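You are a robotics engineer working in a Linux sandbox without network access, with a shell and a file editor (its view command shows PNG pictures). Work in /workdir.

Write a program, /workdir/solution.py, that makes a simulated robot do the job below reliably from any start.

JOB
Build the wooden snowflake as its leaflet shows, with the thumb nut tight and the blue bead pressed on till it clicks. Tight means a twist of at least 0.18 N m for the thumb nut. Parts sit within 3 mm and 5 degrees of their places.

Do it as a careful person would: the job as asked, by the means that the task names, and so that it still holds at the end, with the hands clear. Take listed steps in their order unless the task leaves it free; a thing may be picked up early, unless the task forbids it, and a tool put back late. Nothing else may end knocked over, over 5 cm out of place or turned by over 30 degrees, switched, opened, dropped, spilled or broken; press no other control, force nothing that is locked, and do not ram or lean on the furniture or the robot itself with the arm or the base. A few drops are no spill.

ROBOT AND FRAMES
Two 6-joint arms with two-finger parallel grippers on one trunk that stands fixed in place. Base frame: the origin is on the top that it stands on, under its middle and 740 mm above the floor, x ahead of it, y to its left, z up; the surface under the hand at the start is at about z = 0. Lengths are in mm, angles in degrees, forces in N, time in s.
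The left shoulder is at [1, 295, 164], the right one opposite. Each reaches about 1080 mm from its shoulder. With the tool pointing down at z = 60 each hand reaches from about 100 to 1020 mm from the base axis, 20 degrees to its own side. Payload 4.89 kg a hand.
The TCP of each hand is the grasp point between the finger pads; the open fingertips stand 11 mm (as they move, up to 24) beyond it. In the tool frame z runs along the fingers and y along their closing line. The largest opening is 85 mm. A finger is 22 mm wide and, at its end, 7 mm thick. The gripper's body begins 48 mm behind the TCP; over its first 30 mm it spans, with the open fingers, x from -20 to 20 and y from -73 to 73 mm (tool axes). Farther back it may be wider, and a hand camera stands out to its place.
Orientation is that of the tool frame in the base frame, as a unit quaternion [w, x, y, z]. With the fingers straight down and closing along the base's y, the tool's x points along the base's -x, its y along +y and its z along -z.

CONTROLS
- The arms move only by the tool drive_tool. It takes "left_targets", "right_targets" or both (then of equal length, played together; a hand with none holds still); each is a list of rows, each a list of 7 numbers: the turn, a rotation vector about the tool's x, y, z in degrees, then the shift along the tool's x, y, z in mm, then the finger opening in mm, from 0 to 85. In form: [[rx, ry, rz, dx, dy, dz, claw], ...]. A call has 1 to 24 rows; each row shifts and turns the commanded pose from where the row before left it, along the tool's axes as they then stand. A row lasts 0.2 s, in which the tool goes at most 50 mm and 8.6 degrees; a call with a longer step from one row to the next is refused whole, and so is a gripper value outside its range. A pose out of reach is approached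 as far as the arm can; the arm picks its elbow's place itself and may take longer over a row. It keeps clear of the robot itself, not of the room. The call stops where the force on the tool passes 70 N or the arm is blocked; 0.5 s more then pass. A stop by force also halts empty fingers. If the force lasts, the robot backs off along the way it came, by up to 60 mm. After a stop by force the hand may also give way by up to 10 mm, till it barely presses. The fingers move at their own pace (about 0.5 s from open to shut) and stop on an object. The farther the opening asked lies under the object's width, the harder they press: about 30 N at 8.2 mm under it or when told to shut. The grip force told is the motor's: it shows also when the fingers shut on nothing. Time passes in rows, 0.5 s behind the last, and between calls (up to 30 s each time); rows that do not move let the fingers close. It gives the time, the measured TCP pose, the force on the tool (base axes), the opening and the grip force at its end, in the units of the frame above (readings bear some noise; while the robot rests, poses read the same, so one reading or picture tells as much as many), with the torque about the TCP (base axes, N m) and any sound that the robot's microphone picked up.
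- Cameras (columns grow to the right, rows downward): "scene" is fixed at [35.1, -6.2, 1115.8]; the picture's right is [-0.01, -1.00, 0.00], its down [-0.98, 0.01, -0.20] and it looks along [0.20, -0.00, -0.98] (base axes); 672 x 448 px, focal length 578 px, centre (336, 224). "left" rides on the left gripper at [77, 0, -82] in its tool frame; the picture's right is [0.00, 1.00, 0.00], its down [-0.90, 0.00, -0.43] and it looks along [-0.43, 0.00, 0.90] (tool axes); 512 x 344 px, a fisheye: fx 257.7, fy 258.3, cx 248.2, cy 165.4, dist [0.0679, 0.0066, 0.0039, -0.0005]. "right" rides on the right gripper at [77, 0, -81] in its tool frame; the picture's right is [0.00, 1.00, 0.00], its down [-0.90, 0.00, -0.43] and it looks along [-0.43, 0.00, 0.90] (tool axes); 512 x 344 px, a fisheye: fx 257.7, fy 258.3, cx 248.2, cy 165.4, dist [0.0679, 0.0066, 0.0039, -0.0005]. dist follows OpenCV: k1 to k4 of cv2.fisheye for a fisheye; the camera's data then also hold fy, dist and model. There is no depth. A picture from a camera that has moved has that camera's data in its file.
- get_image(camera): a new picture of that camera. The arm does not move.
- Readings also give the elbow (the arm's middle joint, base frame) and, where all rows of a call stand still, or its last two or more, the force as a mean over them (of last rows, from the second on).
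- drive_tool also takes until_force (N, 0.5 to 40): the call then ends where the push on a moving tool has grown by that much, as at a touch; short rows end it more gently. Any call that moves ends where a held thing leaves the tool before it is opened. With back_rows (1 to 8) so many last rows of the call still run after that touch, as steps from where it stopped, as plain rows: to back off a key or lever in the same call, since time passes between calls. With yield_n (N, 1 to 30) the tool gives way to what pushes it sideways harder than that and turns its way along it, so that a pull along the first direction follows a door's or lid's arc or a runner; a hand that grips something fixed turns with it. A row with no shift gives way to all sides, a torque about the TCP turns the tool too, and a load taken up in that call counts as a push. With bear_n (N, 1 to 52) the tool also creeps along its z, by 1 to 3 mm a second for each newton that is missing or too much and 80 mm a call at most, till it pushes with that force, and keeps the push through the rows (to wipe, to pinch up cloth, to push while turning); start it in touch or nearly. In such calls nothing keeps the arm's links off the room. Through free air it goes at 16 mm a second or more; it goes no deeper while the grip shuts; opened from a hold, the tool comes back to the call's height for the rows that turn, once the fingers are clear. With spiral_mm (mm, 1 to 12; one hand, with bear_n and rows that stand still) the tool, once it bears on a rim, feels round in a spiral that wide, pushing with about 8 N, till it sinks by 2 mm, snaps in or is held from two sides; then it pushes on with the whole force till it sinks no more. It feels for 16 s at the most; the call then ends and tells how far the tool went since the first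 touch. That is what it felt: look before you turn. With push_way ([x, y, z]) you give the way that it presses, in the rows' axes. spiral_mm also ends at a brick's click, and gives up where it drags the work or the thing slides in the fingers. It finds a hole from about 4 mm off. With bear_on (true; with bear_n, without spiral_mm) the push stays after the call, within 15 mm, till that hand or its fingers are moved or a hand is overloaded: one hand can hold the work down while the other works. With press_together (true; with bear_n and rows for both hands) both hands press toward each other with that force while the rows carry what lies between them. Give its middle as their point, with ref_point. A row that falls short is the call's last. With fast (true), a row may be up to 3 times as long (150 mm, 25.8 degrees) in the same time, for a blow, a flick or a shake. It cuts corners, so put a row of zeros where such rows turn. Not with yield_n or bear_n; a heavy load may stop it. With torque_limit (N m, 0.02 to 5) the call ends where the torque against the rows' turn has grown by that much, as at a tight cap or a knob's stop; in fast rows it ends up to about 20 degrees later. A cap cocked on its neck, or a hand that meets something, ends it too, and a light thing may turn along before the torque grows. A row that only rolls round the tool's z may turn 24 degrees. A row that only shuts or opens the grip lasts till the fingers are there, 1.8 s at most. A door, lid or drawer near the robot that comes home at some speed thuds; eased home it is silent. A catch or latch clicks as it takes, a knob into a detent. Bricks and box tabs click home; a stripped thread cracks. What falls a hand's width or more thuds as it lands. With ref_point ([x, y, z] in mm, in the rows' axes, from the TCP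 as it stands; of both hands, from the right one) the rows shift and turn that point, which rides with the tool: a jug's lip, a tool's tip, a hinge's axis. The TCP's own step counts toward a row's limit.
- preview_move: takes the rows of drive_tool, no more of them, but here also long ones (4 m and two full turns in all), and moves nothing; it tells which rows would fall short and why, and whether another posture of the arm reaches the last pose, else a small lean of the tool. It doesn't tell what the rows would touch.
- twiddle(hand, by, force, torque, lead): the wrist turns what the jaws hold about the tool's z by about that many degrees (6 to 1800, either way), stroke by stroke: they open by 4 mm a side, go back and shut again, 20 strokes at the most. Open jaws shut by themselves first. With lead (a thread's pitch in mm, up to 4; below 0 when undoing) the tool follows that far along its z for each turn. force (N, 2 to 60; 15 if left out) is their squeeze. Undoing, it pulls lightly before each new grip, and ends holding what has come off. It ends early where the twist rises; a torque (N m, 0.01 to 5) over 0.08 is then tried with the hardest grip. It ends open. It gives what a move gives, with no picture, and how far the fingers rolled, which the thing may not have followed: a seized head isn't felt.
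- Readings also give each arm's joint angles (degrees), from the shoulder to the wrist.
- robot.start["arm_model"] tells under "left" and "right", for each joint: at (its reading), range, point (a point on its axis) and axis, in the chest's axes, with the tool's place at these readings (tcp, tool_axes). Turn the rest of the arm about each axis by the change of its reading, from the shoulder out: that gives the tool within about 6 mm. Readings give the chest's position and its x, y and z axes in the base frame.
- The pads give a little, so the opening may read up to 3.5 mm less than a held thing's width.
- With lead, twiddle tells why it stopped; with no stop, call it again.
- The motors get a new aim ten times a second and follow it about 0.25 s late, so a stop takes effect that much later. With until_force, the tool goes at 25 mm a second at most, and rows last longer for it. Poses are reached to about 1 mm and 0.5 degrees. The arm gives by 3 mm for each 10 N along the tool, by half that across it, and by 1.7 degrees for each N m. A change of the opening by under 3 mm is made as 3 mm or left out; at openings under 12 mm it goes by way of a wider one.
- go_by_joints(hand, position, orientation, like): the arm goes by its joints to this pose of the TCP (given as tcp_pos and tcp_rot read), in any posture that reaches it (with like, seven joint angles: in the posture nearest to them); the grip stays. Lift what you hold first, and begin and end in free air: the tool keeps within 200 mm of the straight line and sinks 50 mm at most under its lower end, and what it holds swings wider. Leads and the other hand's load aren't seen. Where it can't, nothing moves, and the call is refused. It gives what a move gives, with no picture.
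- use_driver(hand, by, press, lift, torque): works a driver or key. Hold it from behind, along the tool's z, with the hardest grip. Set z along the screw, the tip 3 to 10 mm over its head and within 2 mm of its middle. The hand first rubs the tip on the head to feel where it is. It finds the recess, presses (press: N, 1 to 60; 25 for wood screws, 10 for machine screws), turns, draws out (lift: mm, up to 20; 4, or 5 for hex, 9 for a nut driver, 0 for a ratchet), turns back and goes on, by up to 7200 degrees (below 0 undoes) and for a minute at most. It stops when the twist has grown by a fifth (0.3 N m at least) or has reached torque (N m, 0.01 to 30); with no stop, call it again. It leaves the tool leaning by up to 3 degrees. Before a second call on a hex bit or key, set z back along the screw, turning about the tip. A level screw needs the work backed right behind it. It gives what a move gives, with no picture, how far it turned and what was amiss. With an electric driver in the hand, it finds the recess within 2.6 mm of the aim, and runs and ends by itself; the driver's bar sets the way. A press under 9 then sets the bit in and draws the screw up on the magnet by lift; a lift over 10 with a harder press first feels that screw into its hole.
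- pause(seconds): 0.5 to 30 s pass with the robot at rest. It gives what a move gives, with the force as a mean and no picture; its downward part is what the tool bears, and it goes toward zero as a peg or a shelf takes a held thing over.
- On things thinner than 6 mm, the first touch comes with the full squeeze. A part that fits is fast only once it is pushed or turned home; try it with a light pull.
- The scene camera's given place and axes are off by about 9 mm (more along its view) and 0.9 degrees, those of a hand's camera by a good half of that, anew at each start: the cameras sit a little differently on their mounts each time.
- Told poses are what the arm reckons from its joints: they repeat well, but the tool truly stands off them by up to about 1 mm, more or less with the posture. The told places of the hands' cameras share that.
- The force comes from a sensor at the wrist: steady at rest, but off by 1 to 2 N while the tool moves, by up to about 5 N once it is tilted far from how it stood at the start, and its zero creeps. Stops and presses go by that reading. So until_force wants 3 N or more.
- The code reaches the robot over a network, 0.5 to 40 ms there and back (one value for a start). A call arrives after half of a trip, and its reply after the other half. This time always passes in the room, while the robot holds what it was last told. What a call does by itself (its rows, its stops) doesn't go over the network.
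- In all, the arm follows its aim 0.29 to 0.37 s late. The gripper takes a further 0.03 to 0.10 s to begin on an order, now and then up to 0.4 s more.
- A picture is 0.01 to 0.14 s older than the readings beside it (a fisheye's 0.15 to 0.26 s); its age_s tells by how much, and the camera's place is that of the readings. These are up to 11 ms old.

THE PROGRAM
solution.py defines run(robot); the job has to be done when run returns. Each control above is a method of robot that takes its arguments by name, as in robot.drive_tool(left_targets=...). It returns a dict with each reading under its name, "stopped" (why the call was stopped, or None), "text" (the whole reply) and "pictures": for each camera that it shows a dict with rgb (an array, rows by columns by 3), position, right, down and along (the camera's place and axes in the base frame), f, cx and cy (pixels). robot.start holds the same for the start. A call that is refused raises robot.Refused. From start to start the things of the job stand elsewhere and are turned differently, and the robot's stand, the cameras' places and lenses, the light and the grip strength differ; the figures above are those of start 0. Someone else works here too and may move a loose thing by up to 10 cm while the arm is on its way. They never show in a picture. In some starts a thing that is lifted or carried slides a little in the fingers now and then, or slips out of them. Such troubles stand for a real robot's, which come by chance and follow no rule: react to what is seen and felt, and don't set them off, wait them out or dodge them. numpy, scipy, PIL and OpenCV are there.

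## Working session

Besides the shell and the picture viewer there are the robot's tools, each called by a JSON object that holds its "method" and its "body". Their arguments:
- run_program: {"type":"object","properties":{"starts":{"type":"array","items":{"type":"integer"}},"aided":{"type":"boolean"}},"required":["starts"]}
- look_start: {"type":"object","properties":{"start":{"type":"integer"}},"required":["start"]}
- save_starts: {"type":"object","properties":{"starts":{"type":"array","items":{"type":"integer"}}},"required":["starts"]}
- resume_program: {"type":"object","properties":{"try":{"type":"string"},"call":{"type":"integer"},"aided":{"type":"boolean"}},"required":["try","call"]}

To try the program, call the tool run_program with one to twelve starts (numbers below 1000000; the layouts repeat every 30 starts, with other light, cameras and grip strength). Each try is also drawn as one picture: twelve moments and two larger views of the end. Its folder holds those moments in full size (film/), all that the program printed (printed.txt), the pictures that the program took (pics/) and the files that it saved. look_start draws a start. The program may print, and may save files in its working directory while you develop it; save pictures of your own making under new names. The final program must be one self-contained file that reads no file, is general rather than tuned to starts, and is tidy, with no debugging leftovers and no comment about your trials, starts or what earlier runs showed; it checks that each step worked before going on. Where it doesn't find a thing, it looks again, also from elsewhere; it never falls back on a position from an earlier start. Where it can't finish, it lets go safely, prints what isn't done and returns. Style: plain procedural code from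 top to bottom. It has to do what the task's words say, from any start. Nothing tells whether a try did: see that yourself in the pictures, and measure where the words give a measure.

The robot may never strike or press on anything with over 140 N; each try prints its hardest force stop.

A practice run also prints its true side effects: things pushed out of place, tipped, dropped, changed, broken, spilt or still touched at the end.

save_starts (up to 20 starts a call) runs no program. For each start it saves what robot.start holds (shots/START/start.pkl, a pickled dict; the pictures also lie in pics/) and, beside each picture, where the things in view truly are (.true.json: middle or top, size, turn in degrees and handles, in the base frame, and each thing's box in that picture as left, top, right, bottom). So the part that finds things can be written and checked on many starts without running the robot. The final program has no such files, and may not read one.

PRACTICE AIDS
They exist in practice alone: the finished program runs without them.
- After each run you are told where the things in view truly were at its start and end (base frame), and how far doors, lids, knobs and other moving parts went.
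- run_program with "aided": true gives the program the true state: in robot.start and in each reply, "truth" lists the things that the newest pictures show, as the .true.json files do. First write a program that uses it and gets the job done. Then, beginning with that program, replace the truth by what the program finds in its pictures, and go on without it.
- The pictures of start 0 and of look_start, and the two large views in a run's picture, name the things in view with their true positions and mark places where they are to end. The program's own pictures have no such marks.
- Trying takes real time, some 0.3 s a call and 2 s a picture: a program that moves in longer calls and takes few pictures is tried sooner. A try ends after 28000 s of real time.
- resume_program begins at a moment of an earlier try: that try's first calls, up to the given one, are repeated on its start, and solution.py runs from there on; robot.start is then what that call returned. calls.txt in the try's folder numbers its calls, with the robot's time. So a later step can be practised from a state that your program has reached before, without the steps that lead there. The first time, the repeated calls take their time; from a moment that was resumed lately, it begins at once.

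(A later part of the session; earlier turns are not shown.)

```bash
cd /workdir && cat src/p4.py
```

```text
# ---------------------------------------------------------------- moving

CARRY = 30.0    # how far above the table a part is carried


def reading(hand, name):
    return np.array(state["reply"][f"{hand}_{name}"], float)


def measured(hand):
    return reading(hand, "tcp_pos"), Rotation.from_quat(np.roll(reading(hand, "tcp_rot"), -1)).as_matrix()


def opening(hand):
    return min(float(reading(hand, "gripper_width")), 85.0)


def pause(seconds=0.5):
    state["reply"] = state["robot"].pause(seconds=seconds)


def between(start, end, step, degrees):
    """Poses on the straight way from start to end, no more than this step and this turn apart."""
    offset, rotation = end[0] - start[0], turn_between(start[1], end[1])
    count = int(max(np.linalg.norm(offset) / step, np.linalg.norm(rotation) / degrees)) + 1
    return [(start[0] + s * offset, start[1] @ turn(s * rotation)) for s in np.arange(1, count + 1) / count]


def row(start, end, width):
    return np.r_[turn_between(start[1], end[1]), (end[0] - start[0]) @ start[1], width].tolist()


def drive(hand, poses, width=None, **options):
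    """Takes the hand through these poses, a row for each, and tells whether it got to the last."""
    if width is not None:
        state["width"][hand] = float(np.clip(width, 0, 85))
    rows, last = [], state["aim"][hand]
    for goal in poses:
        rotation = turn_between(last[1], goal[1])
        most = 8.5 if np.abs(rotation[:2]).max() > 1e-3 else 23
        for pose in between(last, goal, 49, most):
            rows.append(row(last, pose, state["width"][hand]))
            last = pose
    for first in range(0, len(rows), 24):
        reply = state["reply"] = state["robot"].drive_tool(**{f"{hand}_targets": rows[first:first + 24]}, **options)
        state["clicked"] |= bool(re.search("heard:.*(click|snap)", reply["text"]))
        state["caution"] += 7 * ("would meet" in reply["text"])
        state["knocks"] += bool(re.search("passed its limit|was blocked", reply["stopped"] or ""))
        if reply["stopped"] or "out of reach" in reply["text"]:
            state["aim"][hand] = measured(hand)
            return False
    state["aim"][hand] = last
    return True


def glide(hand, pose, width=None, step=40.0, **options):
    """A straight move."""
    return drive(hand, between(state["aim"][hand], pose, step, 8), width, **options)


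def shift(hand, offset, width=None, **options):
    position, axes = state["aim"][hand]
    return glide(hand, (position + offset, axes), width, **options)


def set_fingers(hand, width):
    return shift(hand, 0 * UP, width)


def lower_to(hand, height, force):
    """Goes straight down to this height; tells whether it got there without being resisted."""
    return shift(hand, (height - measured(hand)[0][2]) * UP, step=3.0, until_force=force)


def settle(hand, pose, width=None, tolerance=0.8):
    """A straight move, trimmed by the hand's readings."""
    arrived = glide(hand, pose, width)
    for _ in range(3):
        if not arrived:
            raise Setback("the hand was stopped short")
        position, axes = measured(hand)
        offset, rotation = pose[0] - position, turn_between(axes, pose[1])
        if np.abs(offset).max() < tolerance and np.abs(rotation).max() < 0.6:
            return
        arrived = glide(hand, (state["aim"][hand][0] + offset, state["aim"][hand][1] @ turn(rotation)))


def as_config(hand, pose):
    """A pose as position, lean and wrist roll, scaled alike; straight lines in these never wind the wrist up."""
    position, axes = pose
    swing = np.cross(axes[:, 2], UP)
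    swing *= np.degrees(np.arccos(np.clip(-axes[2, 2], -1, 1))) / (np.linalg.norm(swing) + 1e-12)
    yaw = bearing(-turn(-swing) @ axes[:, 0])
    roll = wrist_roll(hand, position, axes)
    roll += wrap(SIDE[hand] * (bearing(wrist_frame(hand, position, -UP)[1]) - yaw) - roll)
    return np.array([*position, *(4 * turn(-yaw * UP) @ swing)[:2], 2 * roll])


def as_poses(hand, configs):
    positions = configs[..., :3]
    yaw = bearing(wrist_frame(hand, positions, -UP)[1]) - SIDE[hand] * configs[..., 5] / 2
    return positions, turn(yaw[..., None] * UP) @ turn(point(configs[..., 3:5]) / 4) * [-1, 1, -1]


def allowed(hand, position, axes, width):
    """Asks the robot whether it would bring the hand down to this pose; it judges by the fingers as they stand."""
    if abs(opening(hand) - width) > 3:
        set_fingers(hand, width)
    ends = [as_config(hand, pose) for pose in (state["aim"][hand], (position + 40 * UP, axes))]
    poses = [state["aim"][hand], *zip(*as_poses(hand, np.linspace(*ends, 8)[1:])), (position, axes)]
    rows = [row(a, b, width) for a, b in zip(poses, poses[1:])]
    return not re.search(r"short: row [\d, ]*[78]", state["robot"].preview_move(**{f"{hand}_targets": rows})["text"])


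def load_balls(hand):
    """What the hand holds, as balls in the tool's frame."""
    held = state["held"]
    if not held or held["hand"] != hand:
        return NOTHING
    flat = discs(held["kind"], (0, 0, 0))
    if len(flat) == 1 and flat[0, 2] > 20:
        flat = np.c_[circle(flat[0, 2] - 12, 10), np.full(10, 14)]
    return np.c_[(point(flat, 6) - held["position"]) @ held["axes"], flat[:, 2]]


def travel_room(hand, configs, width):
    """The margins on a way through the air: wider to the room's things, and also above the parts and the stud."""
    positions, axes = as_poses(hand, configs)
    load = load_balls(hand)
    fingers = arm_shape(hand, positions, axes, width)[3]
    low = np.concatenate([fingers, on_tool(positions, axes, load)], -2)
    studs = np.array([[*hub["pose"][:2], 42, 16] for hub in things("hub")]).reshape(-1, 4)
    return np.c_[margins(hand, positions, axes, width, state["aim"][other(hand)], load) - [12, 0, 0, 0, 0],
                 low[..., 2].min(-1) - CARRY - 1, gap(low, studs)]


def way_costs(nodes):
    """The cost of each straight way between these configs. A load is best kept low, and over bare mat."""
    lengths = np.linalg.norm(nodes[:, None] - nodes, axis=-1)
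    if not state["held"]:
        return lengths + 20
    over = on_map(painted(footprints(), 25), np.linspace(nodes[:, None, :2], nodes[None, :, :2], 24)).mean(0)
    return lengths + 20 + 4 * np.abs(nodes[:, None, 2] - nodes[:, 2]) + 3 * over * apart(nodes[:, None], nodes)


def plan(hand, goal, width):
    """The corners of a free way to the goal. It may begin and end in a tight spot, but not linger there."""
    ends = np.array([as_config(hand, state["aim"][hand]), as_config(hand, goal)])
    tight = np.minimum(travel_room(hand, ends, width), 0) - 1.5

    def free(a, b):
        line = np.linspace(a, b, int(np.linalg.norm(b - a) / 10) + 2)
        least = tight + 0.12 * np.linalg.norm(line[:, None] - ends, axis=-1)[..., None]
        return np.all(travel_room(hand, line, width) >= np.minimum(least.min(1), -1.5))

    if free(*ends) and way_costs(ends)[0, 1] < np.linalg.norm(ends[1] - ends[0]) + 150:
        return ends
    rng = state["random"]
    for spread in (90, 220, 50):
        vias = ends[0] + np.clip(rng.uniform(-0.2, 1.2, (300, 1)), 0, 1) * (ends[1] - ends[0])
        scale = spread * rng.uniform(0.2, 1.5, (300, 1))
        vias += scale * rng.normal(size=vias.shape) * [1, 1, 0, 0.2, 0.2, 0.4]
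        vias[:, 2] += rng.exponential(scale[:, 0]) * (rng.random(300) < 0.6)
        nodes = np.vstack([ends, vias[travel_room(hand, vias, width).min(1) > 2][:130]])
        cost, checked = way_costs(nodes), set()
        while len(checked) < 900:
            before = dijkstra(cost, indices=1, return_predecessors=True)[1]
            way = [0]
            while way[-1] > 1 or len(way) == 1:
                way.append(before[way[-1]])
            if way[-1] < 0:
                break
            for a, b in zip(way, way[1:]):
                if (a, b) not in checked:
                    checked |= {(a, b), (b, a)}
                    if not free(nodes[a], nodes[b]):
                        cost[a, b] = cost[b, a] = 0
                        break
            else:
                return nodes[way]
    raise Setback(f"no free way for the {hand} hand")


def follow(hand, goal, width):
    """Drives a planned way, slower with a load or where it is narrow, halting at each corner so as not to cut it."""
    widest = opening(hand) if width is None else max(opening(hand), width)
    corners, poses = plan(hand, goal, widest), []
    for a, b in zip(corners, corners[1:]):
        line = np.linspace(a, b, 61)
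        positions, axes = as_poses(hand, line)
        rows = np.maximum(np.linalg.norm(np.diff(positions, axis=0), axis=1) / (24 if state["held"] else 45),
                          np.linalg.norm(turn_between(axes[:-1], axes[1:]), axis=1) / 8)
        rows = np.r_[0, np.cumsum(rows * np.where(travel_room(hand, line[1:], widest)[:, 0] < 12, 2, 1) + 1e-6)]
        shares = np.interp(np.linspace(0, rows[-1], int(rows[-1]) + 2)[1:], rows, np.linspace(0, 1, 61))
        poses += poses[-1:] + list(zip(*as_poses(hand, a + shares[:, None] * (b - a))))
    if not drive(hand, poses, width):
        reason = state["reply"]["stopped"] or "out of reach"
        raise Setback("the part slipped out" if "left the tool" in reason else f"the {hand} hand was stopped: {reason}")
    position, axes = measured(hand)
    if np.abs(position - goal[0]).max() > 1.2 or np.abs(turn_between(axes, goal[1])).max() > 0.7:
        state["aim"][hand] = position, axes


def park(hand):
    if np.linalg.norm(state["aim"][hand][0] - state["parking"][hand][0]) > 15:
        follow(hand, state["parking"][hand], None)


def back_off(hand):
    """Draws a hand that is close to a shoulder or the mast a little way out."""
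    position, axes = state["aim"][hand]
    post = min((shoulder("left"), shoulder("right"), MAST[0]), key=lambda post: apart(post, position))
    offset = 35 * unit(point(position) - point(post))
    if apart(post, position) < 300 and margins(hand, position + offset, axes, opening(hand))[0] > -5:
        shift(hand, offset)


def travel(hand, goal, width=None):
    """Takes the hand through the air to the goal, with the other hand parked."""
    park(other(hand))
    follow(hand, goal, width)


def effort(hand, positions, axes):
    """A rough cost of getting the hand to these poses."""
    position, now = state["aim"][hand]
    rolling = np.abs(wrist_roll(hand, positions, axes) - wrist_roll(hand, position, now))
    swapping = np.linalg.norm(state["aim"][other(hand)][0] - state["parking"][other(hand)][0]) > 15
    return np.maximum(np.linalg.norm(positions - position, axis=-1) / 4, 1.2 * rolling) + 200 * swapping


def nearest_hand(place):
    """The hand to look at this place with: the nearer one, and now and then the other if there are setbacks."""
    hand = min(HANDS, key=lambda hand: apart(state["aim"][hand][0], place))
    return other(hand) if state["tries"] % 3 == 2 else hand


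# ---------------------------------------------------------------- keeping track of the parts

def things(*kinds):
    return [thing for thing in state["things"] if thing["kind"] in kinds]


def sort_of(thing):
    """Which part of the kit a thing is, however it lies."""
    return thing["kind"].split()[-1]


def the_hub():
    if not things("hub"):
        raise Setback("the hub is not on the list")
    return things("hub")[0]


def hub_pose():
    return the_hub()["pose"]


def footprint(thing):
    arms = state["filled"] if thing["kind"] == "hub" else ()
    return np.vstack([discs(thing["kind"], thing["pose"])]
                     + [discs(pocket_kind(k), pocket_pose(thing["pose"], k)) for k in arms])


def footprints(but=None):
    return np.vstack([NOWHERE] + [footprint(thing) for thing in state["things"] if thing is not but])


def forget(thing, reach=150):
    """Strikes a part from the list; its surroundings are then worth a look. What is built is only marked."""
    if thing["kind"] == "hub" and state["filled"]:
        state["astray"] = True
        return
    state["things"] = [t for t in state["things"] if t is not thing]
    state["wanted"][apart(MAP, thing["pose"]) < reach] = 6.0
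    earlier = [t for t in state["lost"] if t["kind"] != thing["kind"] or apart(t["pose"], thing["pose"]) > 100]
    state["lost"], state["looks"] = [thing] + earlier, 0


def look(hand):
    pause()
    picture = state["robot"].get_image(camera=hand)["pictures"][hand]
    view = make_view(picture, measured(hand), opening(hand), state["mount"][hand], state["colour"][hand])
    return {**view, "hand": hand}


def observe(view):
    """Brings the map and the list of loose parts up to date; returns the parts seen."""
    pixels, distance = project(view, MAP), np.linalg.norm(MAP - view["position"], axis=-1)
    clear = sample(view, "clear", pixels) > 0.99
    mat = clear & (sample(view, "sure mat", pixels) > 0.9)
    close = clear & (distance < min(2 * view["position"][2], 520))
    close[close] = in_sight(view["position"], MAP[close], view["hand"], view["pose"])
    state["bare"] = (state["bare"] & ~close) | (mat & (distance < 800))    # mat, when last seen
    state["mat"] |= state["bare"]
    state["seen"] |= close

    for thing in state["things"]:
        along = point(discs(thing["kind"], thing["pose"]), FACE[thing["kind"]])
        spots = project(view, along[:, None] + point(circle(4, 4)))
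        bare = sample(view, "mat", spots) * sample(view, "clear", spots)
        if bare.mean() > 0.7 and np.linalg.norm(along[0] - view["position"]) < 1.3 * thing["distance"] + 150:
            forget(thing)

    built = things("hub") if state["filled"] else []
    kinds = ["lying bead"] * any(lost["kind"] in SKIN for lost in state["lost"])
    kinds += [kind for kind in COUNT if state["loose"][kind]]
    seen = detect(view, kinds, np.vstack([NOWHERE] + [footprint(hub) for hub in built]))
    for new in seen:
        state["remote"] = np.minimum(state["remote"], apart(MAP, new["pose"]))
        state["explained"] |= painted(footprint(new), 20)
        rivals = [t for t in state["things"] if gap(footprint(t), footprint(new)) < (-10 if t["kind"] == "hub" else -3)
                  or (t["kind"] == new["kind"] and apart(t["pose"], new["pose"]) < 25)]
        if not any(t["kind"] == new["kind"] and t["distance"] < 0.7 * new["distance"]
                   and apart(t["pose"], new["pose"]) < 5 for t in rivals):
            state["things"] = [t for t in state["things"] if not any(t is r for r in rivals)] + [new]
            for rival in rivals:
                if apart(rival["pose"], new["pose"]) > 25:
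                    forget(rival)

    state["wanted"][close & ndimage.binary_erosion(clear, iterations=14)] *= 0.2
    state["wanted"][close & ndimage.binary_erosion(mat, iterations=2)] = 0
    update_room()
    return seen


def viewing_pose(hand, target, axes, distance, aside=0.0):
    """The pose with these axes from which the camera has the target well in view."""
    sight = unit(np.array([-0.32, aside, 1.0]))
    return target - axes @ state["camera"][hand][0] - np.asarray(distance)[..., None] * (axes @ sight), axes


def next_viewpoint():
    """The hand and pose that show the most of what is still worth a look."""
    cells, wanted = MAP[::3, ::3].reshape(-1, 3), state["wanted"][::3, ::3].ravel().copy()
    fixed = np.vstack([MAST[:1], pedestal("left")[:1], pedestal("right")[:1]])[:, [0, 1, 3]]
    wanted *= ~on_map(painted(np.vstack([footprints(), fixed]), 10), cells)
    wanted *= np.where(room_gap(np.c_[cells, np.zeros(len(cells))]) > 0, 1, 0.15)
    wanted *= (cells[:, 0] < state["room"]["back"] + 20) & (cells[:, 1] > state["room"]["right"] - 20)
    islands = ndimage.binary_closing(state["mat"], iterations=6) & ~state["mat"]
    wanted = (wanted + 1e-4) * (np.exp(-(state["remote"] / 230) ** 2) * (1 + 30 * islands))[::3, ::3].ravel()
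    rng, options = state["random"], []
    cells = cells[rng.choice(len(cells), 400, p=wanted / wanted.sum())]
    for hand in HANDS:
        axes = tool_down(rng.uniform(0, 360, 400), rng.uniform(0, 30, 400), rng.uniform(0, 360, 400))
        positions, _ = viewing_pose(hand, cells, axes, rng.uniform(220, 400, 400))
        handy = (positions > [150, -np.inf, 120]).all(1) & (SIDE[hand] * positions[:, 1] < 120)
        good = np.flatnonzero(handy & (clearance(hand, positions, axes) > 20))[:120]
        for i, cost in zip(good, effort(hand, positions[good], axes[good])):
            place = positions[i] + axes[i] @ state["camera"][hand][0]
            local = (cells - place) @ axes[i] @ state["camera"][hand][1]
            shown = (np.abs(local[:, 0]) < 1.05 * local[:, 2]) & (np.abs(local[:, 1] / local[:, 2] + 0.2) < 0.36)
            shown &= np.linalg.norm(local, axis=1) < min(1.8 * place[2], 480)
            shown &= in_sight(place, cells, hand, (positions[i], axes[i]))
            options.append((shown.sum() / (350 + cost), hand, (positions[i], axes[i])))
    if not options:
        raise Setback("no place to look from")
    return max(options, key=lambda option: option[0])[1:]


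def missing(*kinds):
    return [kind for kind in kinds if len(things(kind)) < state["loose"][kind]]


def look_around():
    hand, pose = next_viewpoint()
    travel(hand, pose, 85)
    state["views"] = state["views"][-11:] + [look(hand)]
    observe(state["views"][-1])
    return state["views"][-1]


def view_of(hand, target, distance, roll=None, aside=0.0):
    """A picture of the target from as upright a pose as can be had, near this roll of the wrist if given."""
    yaw, lean, way = (a.ravel() for a in np.meshgrid(np.arange(0, 360, 15.0), (0, 15, 30), np.arange(0, 360, 45.0)))
    positions, axes = viewing_pose(hand, target, tool_down(yaw, lean, way), distance, aside)
    cost = effort(hand, positions, axes) if roll is None else 3 * np.abs(wrist_roll(hand, positions, axes) - roll)
    cost = cost + 10 * lean + state["random"].uniform(0, 60 * state["tries"], len(cost))
    good = np.flatnonzero(clearance(hand, positions, axes) > 8)
    park(other(hand))
    for radius, i in itertools.product((50, 15), good[np.argsort(cost[good])]):
        place = positions[i] + axes[i] @ state["camera"][hand][0]
        if in_sight(place, target + point(circle(radius, 6)), hand, (positions[i], axes[i])).all():
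            travel(hand, (positions[i], axes[i]), 85)
            return look(hand)
    raise OutOfReach(f"the {hand} hand cannot look there")


def any_view_of(hand, target, distance, roll=None):
    """The same, by the other hand if this one has no place to look from."""
    try:
        return view_of(hand, target, distance, roll)
    except OutOfReach:
        return view_of(other(hand), target, distance, roll)


def sight_hub(view):
    """Lists the hub if it is in the picture of a camera that may sit far off along its line of sight."""
    for depth in (0, 10, -10, 20, -20):
        aim(view, np.array([0, 0, depth, 0, 0, 0]))
        for hub in detect(view, ["hub"], NOWHERE):
            state["things"] = [t for t in state["things"] if t["kind"] != "hub"] + [hub]
            return True
    return False


def calibrate(hand):
    """Finds how the hand's camera truly sits, from views of the hub from all sides."""
    if not things("hub") and not any(sight_hub(look_around()) for _ in range(16)):
        state["wanted"] += 0.5
        raise Setback("not found: hub")
    rolls = np.linspace(-140, 140, 5) * (-1 if wrist_roll(hand, *state["aim"][hand]) > 0 else 1)
    points, normals = CONTOUR["hub"]
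    sightings = []
    for roll, distance, aside in zip(rolls, (240, 170, 240, 170, 190), (0.3, -0.3, -0.3, 0.3, 0)):
        view = view_of(hand, point(hub_pose(), 12), distance, roll, aside)
        if sight_hub(view):
            state["views"].append(view)
            full = fit_outline(view, "hub", hub_pose(), slack=8, reaches=(6, 5, 3, 2, 1.5))[0]
            sightings.append((view, *find_edges(view, "light", points, normals, full, 1.5), full[2]))
    if len(sightings) < 4:
        forget(the_hub())
        raise Setback("the hub was not where it had been")

    def misfit(q):
        errors = [q[:6] / [8, 8, 8, 1, 1, 1], q[10:] / 0.02]
        for (view, edges, across, _, usable, yaw), stray in zip(sightings, q[10:].reshape(-1, 3)):
            aim(view, q[:6])
            hub = posed(points, [q[6], q[7], yaw + wrap(q[8] - yaw, 45), FACE["hub"], 0, 0]) + stray
            errors.append((((edges - project(view, hub)) * across).sum(1) - q[9])[usable])
        return np.concatenate(errors)

    first = np.r_[state["mount"][hand], hub_pose(), 0.25, np.zeros(3 * len(sightings))]
    result = least_squares(misfit, least_squares(misfit, first).x, loss="soft_l1", f_scale=0.3)
    if np.percentile(np.abs(result.fun), 85) > 0.6 or np.abs(result.x[10:]).max() > 1.2:
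        raise Setback("the views of the hub do not agree")
    state["mount"][hand] = result.x[:6]
    the_hub()["pose"] = result.x[6:9]


def survey():
    """Reads the pictures so far anew, with the cameras calibrated."""
    state.update({name: np.zeros(MAP.shape[:2], bool) for name in ("bare", "mat", "seen", "explained")})
    state.update({"wanted": np.ones(MAP.shape[:2]), "things": [], "lost": []})
    state["remote"] = apart(MAP, measured("left")[0] / 2 + measured("right")[0] / 2)
    for view in state["first views"] + state["views"]:
        aim(view, state["mount"][view["hand"]])
        observe(view)
    choose_parking()
```

```bash
cd /workdir && cat src/p6.py
```

```text
# ---------------------------------------------------------------- taking and putting down

def holding(hand, width):
    return abs(opening(hand) - width + 0.8) < 3.2 and reading(hand, "gripper_force") > 6


def held_pose():
    """The held part's pose and its height above the table, from the hand's readings."""
    held = state["held"]
    position, axes = measured(held["hand"])
    yaw = bearing((axes @ held["axes"].T)[:, 0])
    origin = position - turn(yaw * UP) @ held["position"]
    return np.array([*origin[:2], yaw]), origin[2]


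def note_grip(pose, height):
    """Records how the hand stands to the held part, which is at this pose and height."""
    held, back = state["held"], turn(-pose[2] * UP)
    position, axes = measured(held["hand"])
    held["position"], held["axes"] = back @ (position - point(pose, height)), back @ axes


def carrying_pose(pose, height):
    position, axes = grip_pose(state["held"], pose)
    return position + height * UP, axes


def pick(hand, thing, grip, height=0.0):
    """From straight above, grips a part whose lowest end is at this height, and lifts it."""
    kind = thing["kind"]
    position, axes = grip_pose(grip, thing["pose"])
    settle(hand, (position + CARRY * UP, axes), grip["open"])
    arrived = lower_to(hand, position[2], 9)
    if arrived:
        if abs(measured(hand)[0][2] - position[2]) > 0.7:
            shift(hand, (position[2] - measured(hand)[0][2]) * UP)
        set_fingers(hand, grip["width"] - SQUEEZE)
    if not arrived or not holding(hand, grip["width"]):
        set_fingers(hand, grip["open"])
        state["snags"] = np.vstack([state["snags"], finger_discs(position, axes, grip["open"])])
        forget(thing)
        raise Setback(f"the fingers {'missed' if arrived else 'met something beside'} the {kind} part")

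    state["things"] = [t for t in state["things"] if t["kind"] != kind or apart(t["pose"], thing["pose"]) > 12]
    state["held"] = {**grip, "hand": hand, "kind": kind}
    position, axes = measured(hand)
    closing = unit(point(axes[:, 1]))
    tips = position + fingertip(grip["width"]) * axes[:, 2]
    gripped = point(thing["pose"]) + grip["along"] * heading(thing["pose"][2])
    note_grip(thing["pose"] + closing * (closing @ (tips - gripped)), height)
    if not shift(hand, CARRY * UP, step=15) or not holding(hand, grip["width"]):
        raise Setback(f"the {kind} part slipped out")


def seen_again(thing, view):
    """The part's pose in this picture, if it lies much as listed."""
    period = SYMMETRY[thing["kind"]]
    for new in observe(view):
        turned = wrap(new["pose"][2] - thing["pose"][2], period) if period else 0
        if new["kind"] == thing["kind"] and apart(new["pose"], thing["pose"]) < 12 and abs(turned) < 30:
            return point(new["pose"], thing["pose"][2] + turned)
    return None


def take(hand, thing, grip):
    """Has a close look at a part on the list, then picks it up."""
    kind, target = thing["kind"], point(thing["pose"], FACE[thing["kind"]])
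    position, axes = grip_pose(grip, thing["pose"])
    width = max(grip["open"], 65)
    stances = [viewing_pose(hand, target, axes, 180)[0], position + 60 * UP, position + 110 * UP]
    stances = [p for p in stances if p[2] > position[2] + 35 and clearance(hand, p, axes, width) > 0
               and kind != "lying bead"]    # only a view from above shows how the bead lies
    if stances:
        travel(hand, (stances[0], axes), width)
    pose = seen_again(thing, look(hand)) if stances else None
    direct = pose is not None
    pose = pose if direct else seen_again(thing, any_view_of(hand, target, 220))
    if pose is None:
        forget(thing)
        raise Setback(f"the {kind} part is not where it was")
    thing = min(things(kind), key=lambda t: apart(t["pose"], pose))
    thing["pose"] = pose
    position, axes = grip_pose(grip, pose)
    if approach_room(hand, position, axes, grip["open"], footprints(thing)) < -1:
        raise Setback(f"no room for this grip on the {kind} part")
    if not direct:
        travel(hand, (position + CARRY * UP, axes), grip["open"])
    pick(hand, thing, grip)


def let_go(width=None):
    """Opens the fingers and draws the hand up."""
    held, state["held"] = state["held"], None
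    set_fingers(held["hand"], width or held["open"])
    shift(held["hand"], 42 * UP)


def put_down(pose):
    held = state["held"]
    travel(held["hand"], carrying_pose(pose, CARRY))
    if not holding(held["hand"], held["width"]):
        raise Setback(f"the {held['kind']} part slipped out")
    lower_to(held["hand"], carrying_pose(pose, 0.3)[0][2], 8)
    state["things"].append({"kind": held["kind"], "pose": held_pose()[0], "distance": 400})
    let_go()


def first_fit(hand, grip, poses):
    """The first of these poses at which the hand can put a part down with this grip."""
    room = approach_room(hand, *grip_pose(grip, poses), grip["open"], footprints())
    return poses[np.argmax(room > 5)] if np.any(room > 5) else None


def move_aside(parts, hands):
    """Moves one of these parts, or else a neighbour that hems it in, to where one of these hands can take it well."""
    near = [t for t in state["things"] if t["kind"] != "hub" and not any(t is part for part in parts)
            and any(gap(footprint(t), footprint(part)) < 25 for part in parts)]
    for thing in parts + near if hands else ():
        places = spare_places(thing, hands)
        for _, hand, grip in best_grips(thing, HANDS, grip_choices(thing["kind"], False)):
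            if first_fit(hand, grip, places) is not None:
                take(hand, thing, grip)
                return put_aside(hands)
    raise OutOfReach(f"no {parts[0]['kind']} part can be reached")


def put_aside(hands=HANDS, grips=None):
    held = state["held"]
    place = first_fit(held["hand"], held, spare_places({**held, "pose": held_pose()[0]}, hands, grips))
    if place is None:
        raise Setback(f"no free place for the {held['kind']} part")
    put_down(place)


def recover():
    """After a setback: sets down what is still held, notes what was lost, and gets the hands into free air."""
    held = state["held"]
    for hand in HANDS:
        if not held and reading(hand, "gripper_force") > 6:
            set_fingers(hand, opening(hand) + 8)
        rise = 25 + CARRY - measured(hand)[0][2] + (0 if held and held["hand"] == hand else 15)
        if things("hub") and apart(measured(hand)[0], hub_pose()) < 25:
            rise = 32 + STUD_TOP + 10 - measured(hand)[0][2]
        if rise > 3:
            shift(hand, rise * UP, step=15)
        if state["caution"]:
            back_off(hand)
    if held and holding(held["hand"], held["width"]):
        put_aside()
    elif held:
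        forget({**held, "pose": held_pose()[0]})
        let_go()
    for hand in HANDS if state["leeway"] else ():
        park(hand)


def attempt(step, *arguments):
    """Repeats a step till it reports that it is done, recovering from setbacks."""
    state.update({"tries": 0, "caution": 0, "leeway": 0, "snags": NOWHERE})
    troubled = False
    for _ in range(120):
        try:
            if troubled:
                recover()
            troubled = False
            if step(*arguments) is not False:
                return
        except Setback as setback:
            state["tries"], troubled = state["tries"] + 1, True
            if isinstance(setback, OutOfReach):
                state.update({"leeway": min(state["leeway"] + 8, 32), "caution": 0, "snags": NOWHERE})
            print(f"{step.__name__}: {setback}")
            if state["tries"] >= 12 or state["knocks"] >= 3:
                break
    raise Setback(f"{step.__name__} does not succeed")


# ---------------------------------------------------------------- parts that have fallen badly

def lift_off(arm):
    """Takes an arm that lies face up on or among other parts to the open mat."""
    posts = [[*t["pose"][:2], 22] for t in things("hub", "cover")]
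    options = best_grips(arm, HANDS, raised_grips(arm), np.reshape(posts, (-1, 3)))
    if not options:
        raise OutOfReach(f"the fallen {arm['kind']} arm cannot be gripped")
    _, hand, grip = options[0]
    position, axes = grip_pose(grip, arm["pose"])
    travel(hand, (position + CARRY * UP, axes), grip["open"])
    pick(hand, arm, grip, max(arm["tops"].min() - 12, 0))
    put_aside()


def roll_over(thing, way):
    """Rolls a fallen part onto its next side, not against this way, or else takes it to where it can be rolled."""
    kind, spin = thing["kind"], turn(thing["pose"][2] * UP)
    rolling = [grip for grip in rolling_grips(kind) if spin @ grip["spin"] @ way >= 0]
    plain = [grip for grip in grip_choices(kind, False) if abs(grip["along"]) < 5 and not grip["tilt"]]
    options = best_grips(thing, HANDS, rolling) or best_grips(thing, HANDS, plain)
    if not options:
        raise OutOfReach(f"the fallen {kind} part cannot be gripped")
    _, hand, grip = options[0]
    if kind in ARMS:
        position, axes = grip_pose(grip, thing["pose"])
        travel(hand, (position + CARRY * UP, axes), grip["open"])
        pick(hand, thing, grip)
    else:
        take(hand, thing, grip)
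    state["held"].update(grip.get("release", {}))
    put_aside(HANDS, rolling)
    state["rolled"] = turn(state["things"][-1]["pose"][2] * UP) @ grip.get("spin", way @ spin)
    forget(state["things"][-1])


def rescue(lost):
    """Looks from two sides at where a part was lost; an arm that is there but lies badly is put right."""
    kind, place = sort_of(lost), point(lost["pose"]) + point(state["random"].normal(0, min(8 * state["looks"], 35), 2))
    hand = nearest_hand(place)
    rolls = np.array([1, -1]) * np.copysign(90, wrist_roll(hand, *state["aim"][hand]))
    views = []
    for roll in rolls:
        views.append(any_view_of(hand, place, 230, roll))
        observe(views[-1])
        if not missing(kind) or (kind == "bead" and things("lying bead")):
            return
    known = [t["pose"] for t in things(kind)]
    known += [pocket_pose(hub_pose(), k) for k in state["filled"]]
    if kind in ARMS and np.linalg.norm(views[0]["position"] - views[1]["position"]) > 60:
        for arm in detect_faces(views, kind, place):
            if arm["tops"].mean() > 17 or all(apart(arm["pose"], pose) > 8 for pose in known):
                return lift_off(arm)
    for pose in detect_bars(views, place, footprints()) if kind == "short" else ():
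        return roll_over({"kind": kind, "pose": pose}, state["rolled"])


def gather():
    """Does one thing towards having all loose parts on the list and face up; tells whether that is so now."""
    wanting = missing(*COUNT)
    if not wanting:
        state.update({"looks": 0, "rolled": 0 * UP})
        return True
    state["looks"] += 1
    if state["looks"] % 16 == 0:
        state["wanted"] += 0.5
        raise Setback("not found: " + ", ".join(wanting))
    fallen = [lost for lost in state["lost"] if sort_of(lost) in wanting]
    if "bead" in wanting and things("lying bead"):
        bead = things("lying bead")[-1]
        roll_over(bead, heading(bead["pose"][2] - 90))
    elif fallen and state["looks"] % 2:
        rescue(fallen[state["looks"] // 2 % len(fallen)])
    else:
        look_around()
    return False


# ---------------------------------------------------------------- the building site

def clear_site():
    """Does one thing towards having the hub on the site with nothing else around; tells whether that is so now."""
    if state["astray"] and things("hub"):
        find_flake(nearest_hand(hub_pose()))
    if not gather():
        return False
    hub = the_hub()
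    if state["filled"] or apart(hub["pose"], state["site"]) < 12:
        state["site"] = hub["pose"]
    site = state["site"]
    ground = np.array([[*site[:2], FLAKE_RADIUS + 8]])
    if len(state["filled"]) == 16:
        return True
    crowd = [t for t in state["things"] if t is not hub and gap(footprint(t), ground) < 0]
    if crowd:
        move_aside(crowd, HANDS)
        return False
    if site is hub["pose"]:
        return True
    for _, hand, grip in best_grips(hub, HANDS, grip_choices("hub", True)):
        if clearance(hand, *grip_pose(grip, site), grip["open"]) > 5:
            take(hand, hub, grip)
            put_down(site)
            return False
    raise OutOfReach("the hub cannot be moved")


def uncovered(view, kind, pose, cover):
    """Which contour points of a part lie clear of an outline in the picture."""
    pixels = project(view, posed(CONTOUR[kind][0], [*pose, FACE[kind], 0, 0]))
    return np.array([cover is None or cv2.pointPolygonTest(cover, tuple(p), True) < -6 for p in pixels])


def track_hub(view, cover=None):
    """Measures the hub anew, roughly by its arms, then by its rim and its empty pockets.

    cover is the outline, in the picture, of something that hides a part of it.
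    """
    hub = the_hub()
    pose, reaches = hub["pose"], (7, 5, 3, 2, 1.5)
    if len(state["filled"]) > 8:
        keep = np.isin(POCKET_OF, list(state["filled"])) & uncovered(view, "flake", pose, cover)
        pose, reaches = fit_outline(view, "flake", pose, keep=keep, reaches=(8, 7, 5, 4))[0][:3], (3, 2, 1.5)
    keep = uncovered(view, "hub", pose, cover)
    for pocket in state["filled"]:
        local = CONTOUR["hub"][0] @ turn(22.5 * pocket * UP)
        keep &= (local[:, 0] < 0) | (np.abs(local[:, 1]) > (7.5 if pocket % 2 else 9.5))
    full, visible, fitting = fit_outline(view, "hub", pose, keep=keep, reaches=reaches)
    state["astray"] = visible * keep.sum() < 20 or fitting < 0.7
    if state["astray"]:
        raise Setback("the hub is not where it was")
    hub["pose"] = full[:3] if len(state["filled"]) < 14 else np.r_[full[:2], pose[2]]


def find_flake(hand, roll=None):
    """Looks from above for the hub with what is fitted to it, wherever it may have been pushed."""
    hub = the_hub()
    view = view_of(hand, point(hub["pose"], 12), 270 + 15 * state["tries"], roll)
    outlines = [OUTLINE["hub"]] + [laid(OUTLINE[pocket_kind(k)], pocket_pose(0 * UP, k, PLAY)) for k in state["filled"]]
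    found = match(view, "hub", hub["pose"] - 300, hub["pose"] + 300, 2.0, outlines)
    if not len(found):
        raise Setback("the snowflake is not in view")
    pose = found[0]
    alike = [k for k in range(0, 16, 2) if {(pocket + k) % 16 for pocket in state["filled"]} == state["filled"]]
    pose[2] = hub["pose"][2] + wrap(pose[2] - hub["pose"][2], 360 / len(alike))
    hub["pose"] = pose
    track_hub(view)
    observe(view)
    return view


# ---------------------------------------------------------------- the arms of the snowflake

TENON = {"long": -45.0, "short": -28.0}    # the tenon's middle along the arm
TOUCH = 10.0    # an arm held this high has its tenon on the hub's face


def measure_held(view):
    """Fits the held arm in the picture; returns its full pose, or None if it has shifted badly."""
    held = state["held"]
    pose, height = held_pose()
    along = CONTOUR[held["kind"]][0][:, 0]
    keep = (along < held["position"][0] - 8) & (along > along.min() + 0.2)    # the tenon's end blurs into its side
    fits = [fit_outline(view, held["kind"], pose, height + 12, 1.5, keep, (*wide, 4, 2.5, 1.5, 1.5))
            for wide in ((), (8, 6))]
    full, visible, fitting = max(fits, key=lambda fit: fit[2])
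    good = visible > 0.5 and fitting > 0.7 and abs(full[3] - 12 - height) < 2.5 and np.abs(full[4:]).max() < 3
    return full if good else None


def line_up(hand, pose):
    """Trims the hand's pose till the held arm's tenon stands over its place in this pose."""
    along, across = heading(pose[2]), heading(pose[2] + 90)
    tenon = TENON[state["held"]["kind"]]
    lever = state["held"]["position"][0] - tenon
    for _ in range(6):
        now = held_pose()[0]
        error = point(pose) + tenon * along - point(now) - tenon * heading(now[2])
        twist = wrap(pose[2] - now[2])
        position, axes = state["aim"][hand]
        if abs(error @ along) > 0.9 or abs(error @ across) > 0.65 or abs(twist) > 0.9:
            glide(hand, (position + point(pose) - point(now), turn(twist * UP) @ axes))
        elif abs(error @ across) > 0.22:
            glide(hand, (position, turn(-np.degrees(error @ across / lever) * UP) @ axes))
        else:
            return


def seat_arm(hand, pocket):
    """Lowers the held arm into the pocket and lets go once the picture shows it lying level."""
    kind = pocket_kind(pocket)
    travel(hand, carrying_pose(pocket_pose(hub_pose(), pocket, HOVER), CARRY))
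    view = look(hand)
    full = measure_held(view)
    if full is None:
        raise Setback("the arm has shifted in the fingers")
    note_grip(full[:3], held_pose()[1])
    shape = project(view, posed(point(OUTLINE[kind]), full))
    track_hub(view, shape.astype(np.float32))
    observe(view)
    place = pocket_pose(hub_pose(), pocket, PLAY)
    if gap(discs(kind, place), footprints(the_hub())) < 3:
        raise Setback("something lies in the arm's place")

    glide(hand, carrying_pose(place, TOUCH + 3.5))
    line_up(hand, place)
    lower_to(hand, carrying_pose(place, 0.3)[0][2], 6)
    view = look(hand)
    pose, height = held_pose()
    keep = outside_hub(kind) & (CONTOUR[kind][0][:, 0] < state["held"]["position"][0] - 8)
    full, visible, fitting = fit_outline(view, kind, pose, height + 12, keep=keep, reaches=(4, 2.5, 1.5))
    strayed = (point(full) - point(pose)) @ turn(pose[2] * UP)
    if height > 2.5 or fitting < 0.7 or np.any(np.abs(strayed) > [2.2, 1.2, 1]):
        raise Setback("the arm did not drop into its pocket")
    out = (point(pose) - point(place)) @ heading(place[2]) + strayed[0] / 2 + PLAY
    shift(hand, -max(out - 0.1, 0) * heading(place[2]))
    state["filled"].add(pocket)
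    state["loose"][kind] -= 1
    state["loose"]["hub"] = 0
    let_go(state["held"]["width"] + (12 if kind == "long" else 5))


def fit_arm(kind):
    """Does one thing towards fitting one more arm of this kind; tells whether it is fitted now."""
    if not clear_site():
        return False
    hub = hub_pose()
    empty = [k for k in range(16) if pocket_kind(k) == kind and k not in state["filled"]]
    reach = {hand: served(hand, hub) for hand in HANDS}
    hands = [hand for hand in HANDS if reach[hand][empty].any()]
    options = []
    for thing in things(kind):
        for (cost, hand, grip), pocket in itertools.product(best_grips(thing, hands, grip_choices(kind, True)), empty):
            if reach[hand][pocket]:
                start, end = grip_pose(grip, thing["pose"]), grip_pose(grip, pocket_pose(hub, pocket))
                cost += max(apart(start[0], end[0]) / 4, 1.2 * abs(wrist_roll(hand, *start) - wrist_roll(hand, *end)))
                options.append((cost - 150 * (not reach[other(hand)][pocket]), hand, thing, grip, pocket))
    if not options:
        move_aside(things(kind), hands)
        return False
    _, hand, thing, grip, pocket = min(options, key=lambda option: option[0])
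    take(hand, thing, grip)
    seat_arm(hand, pocket)
    return True
```

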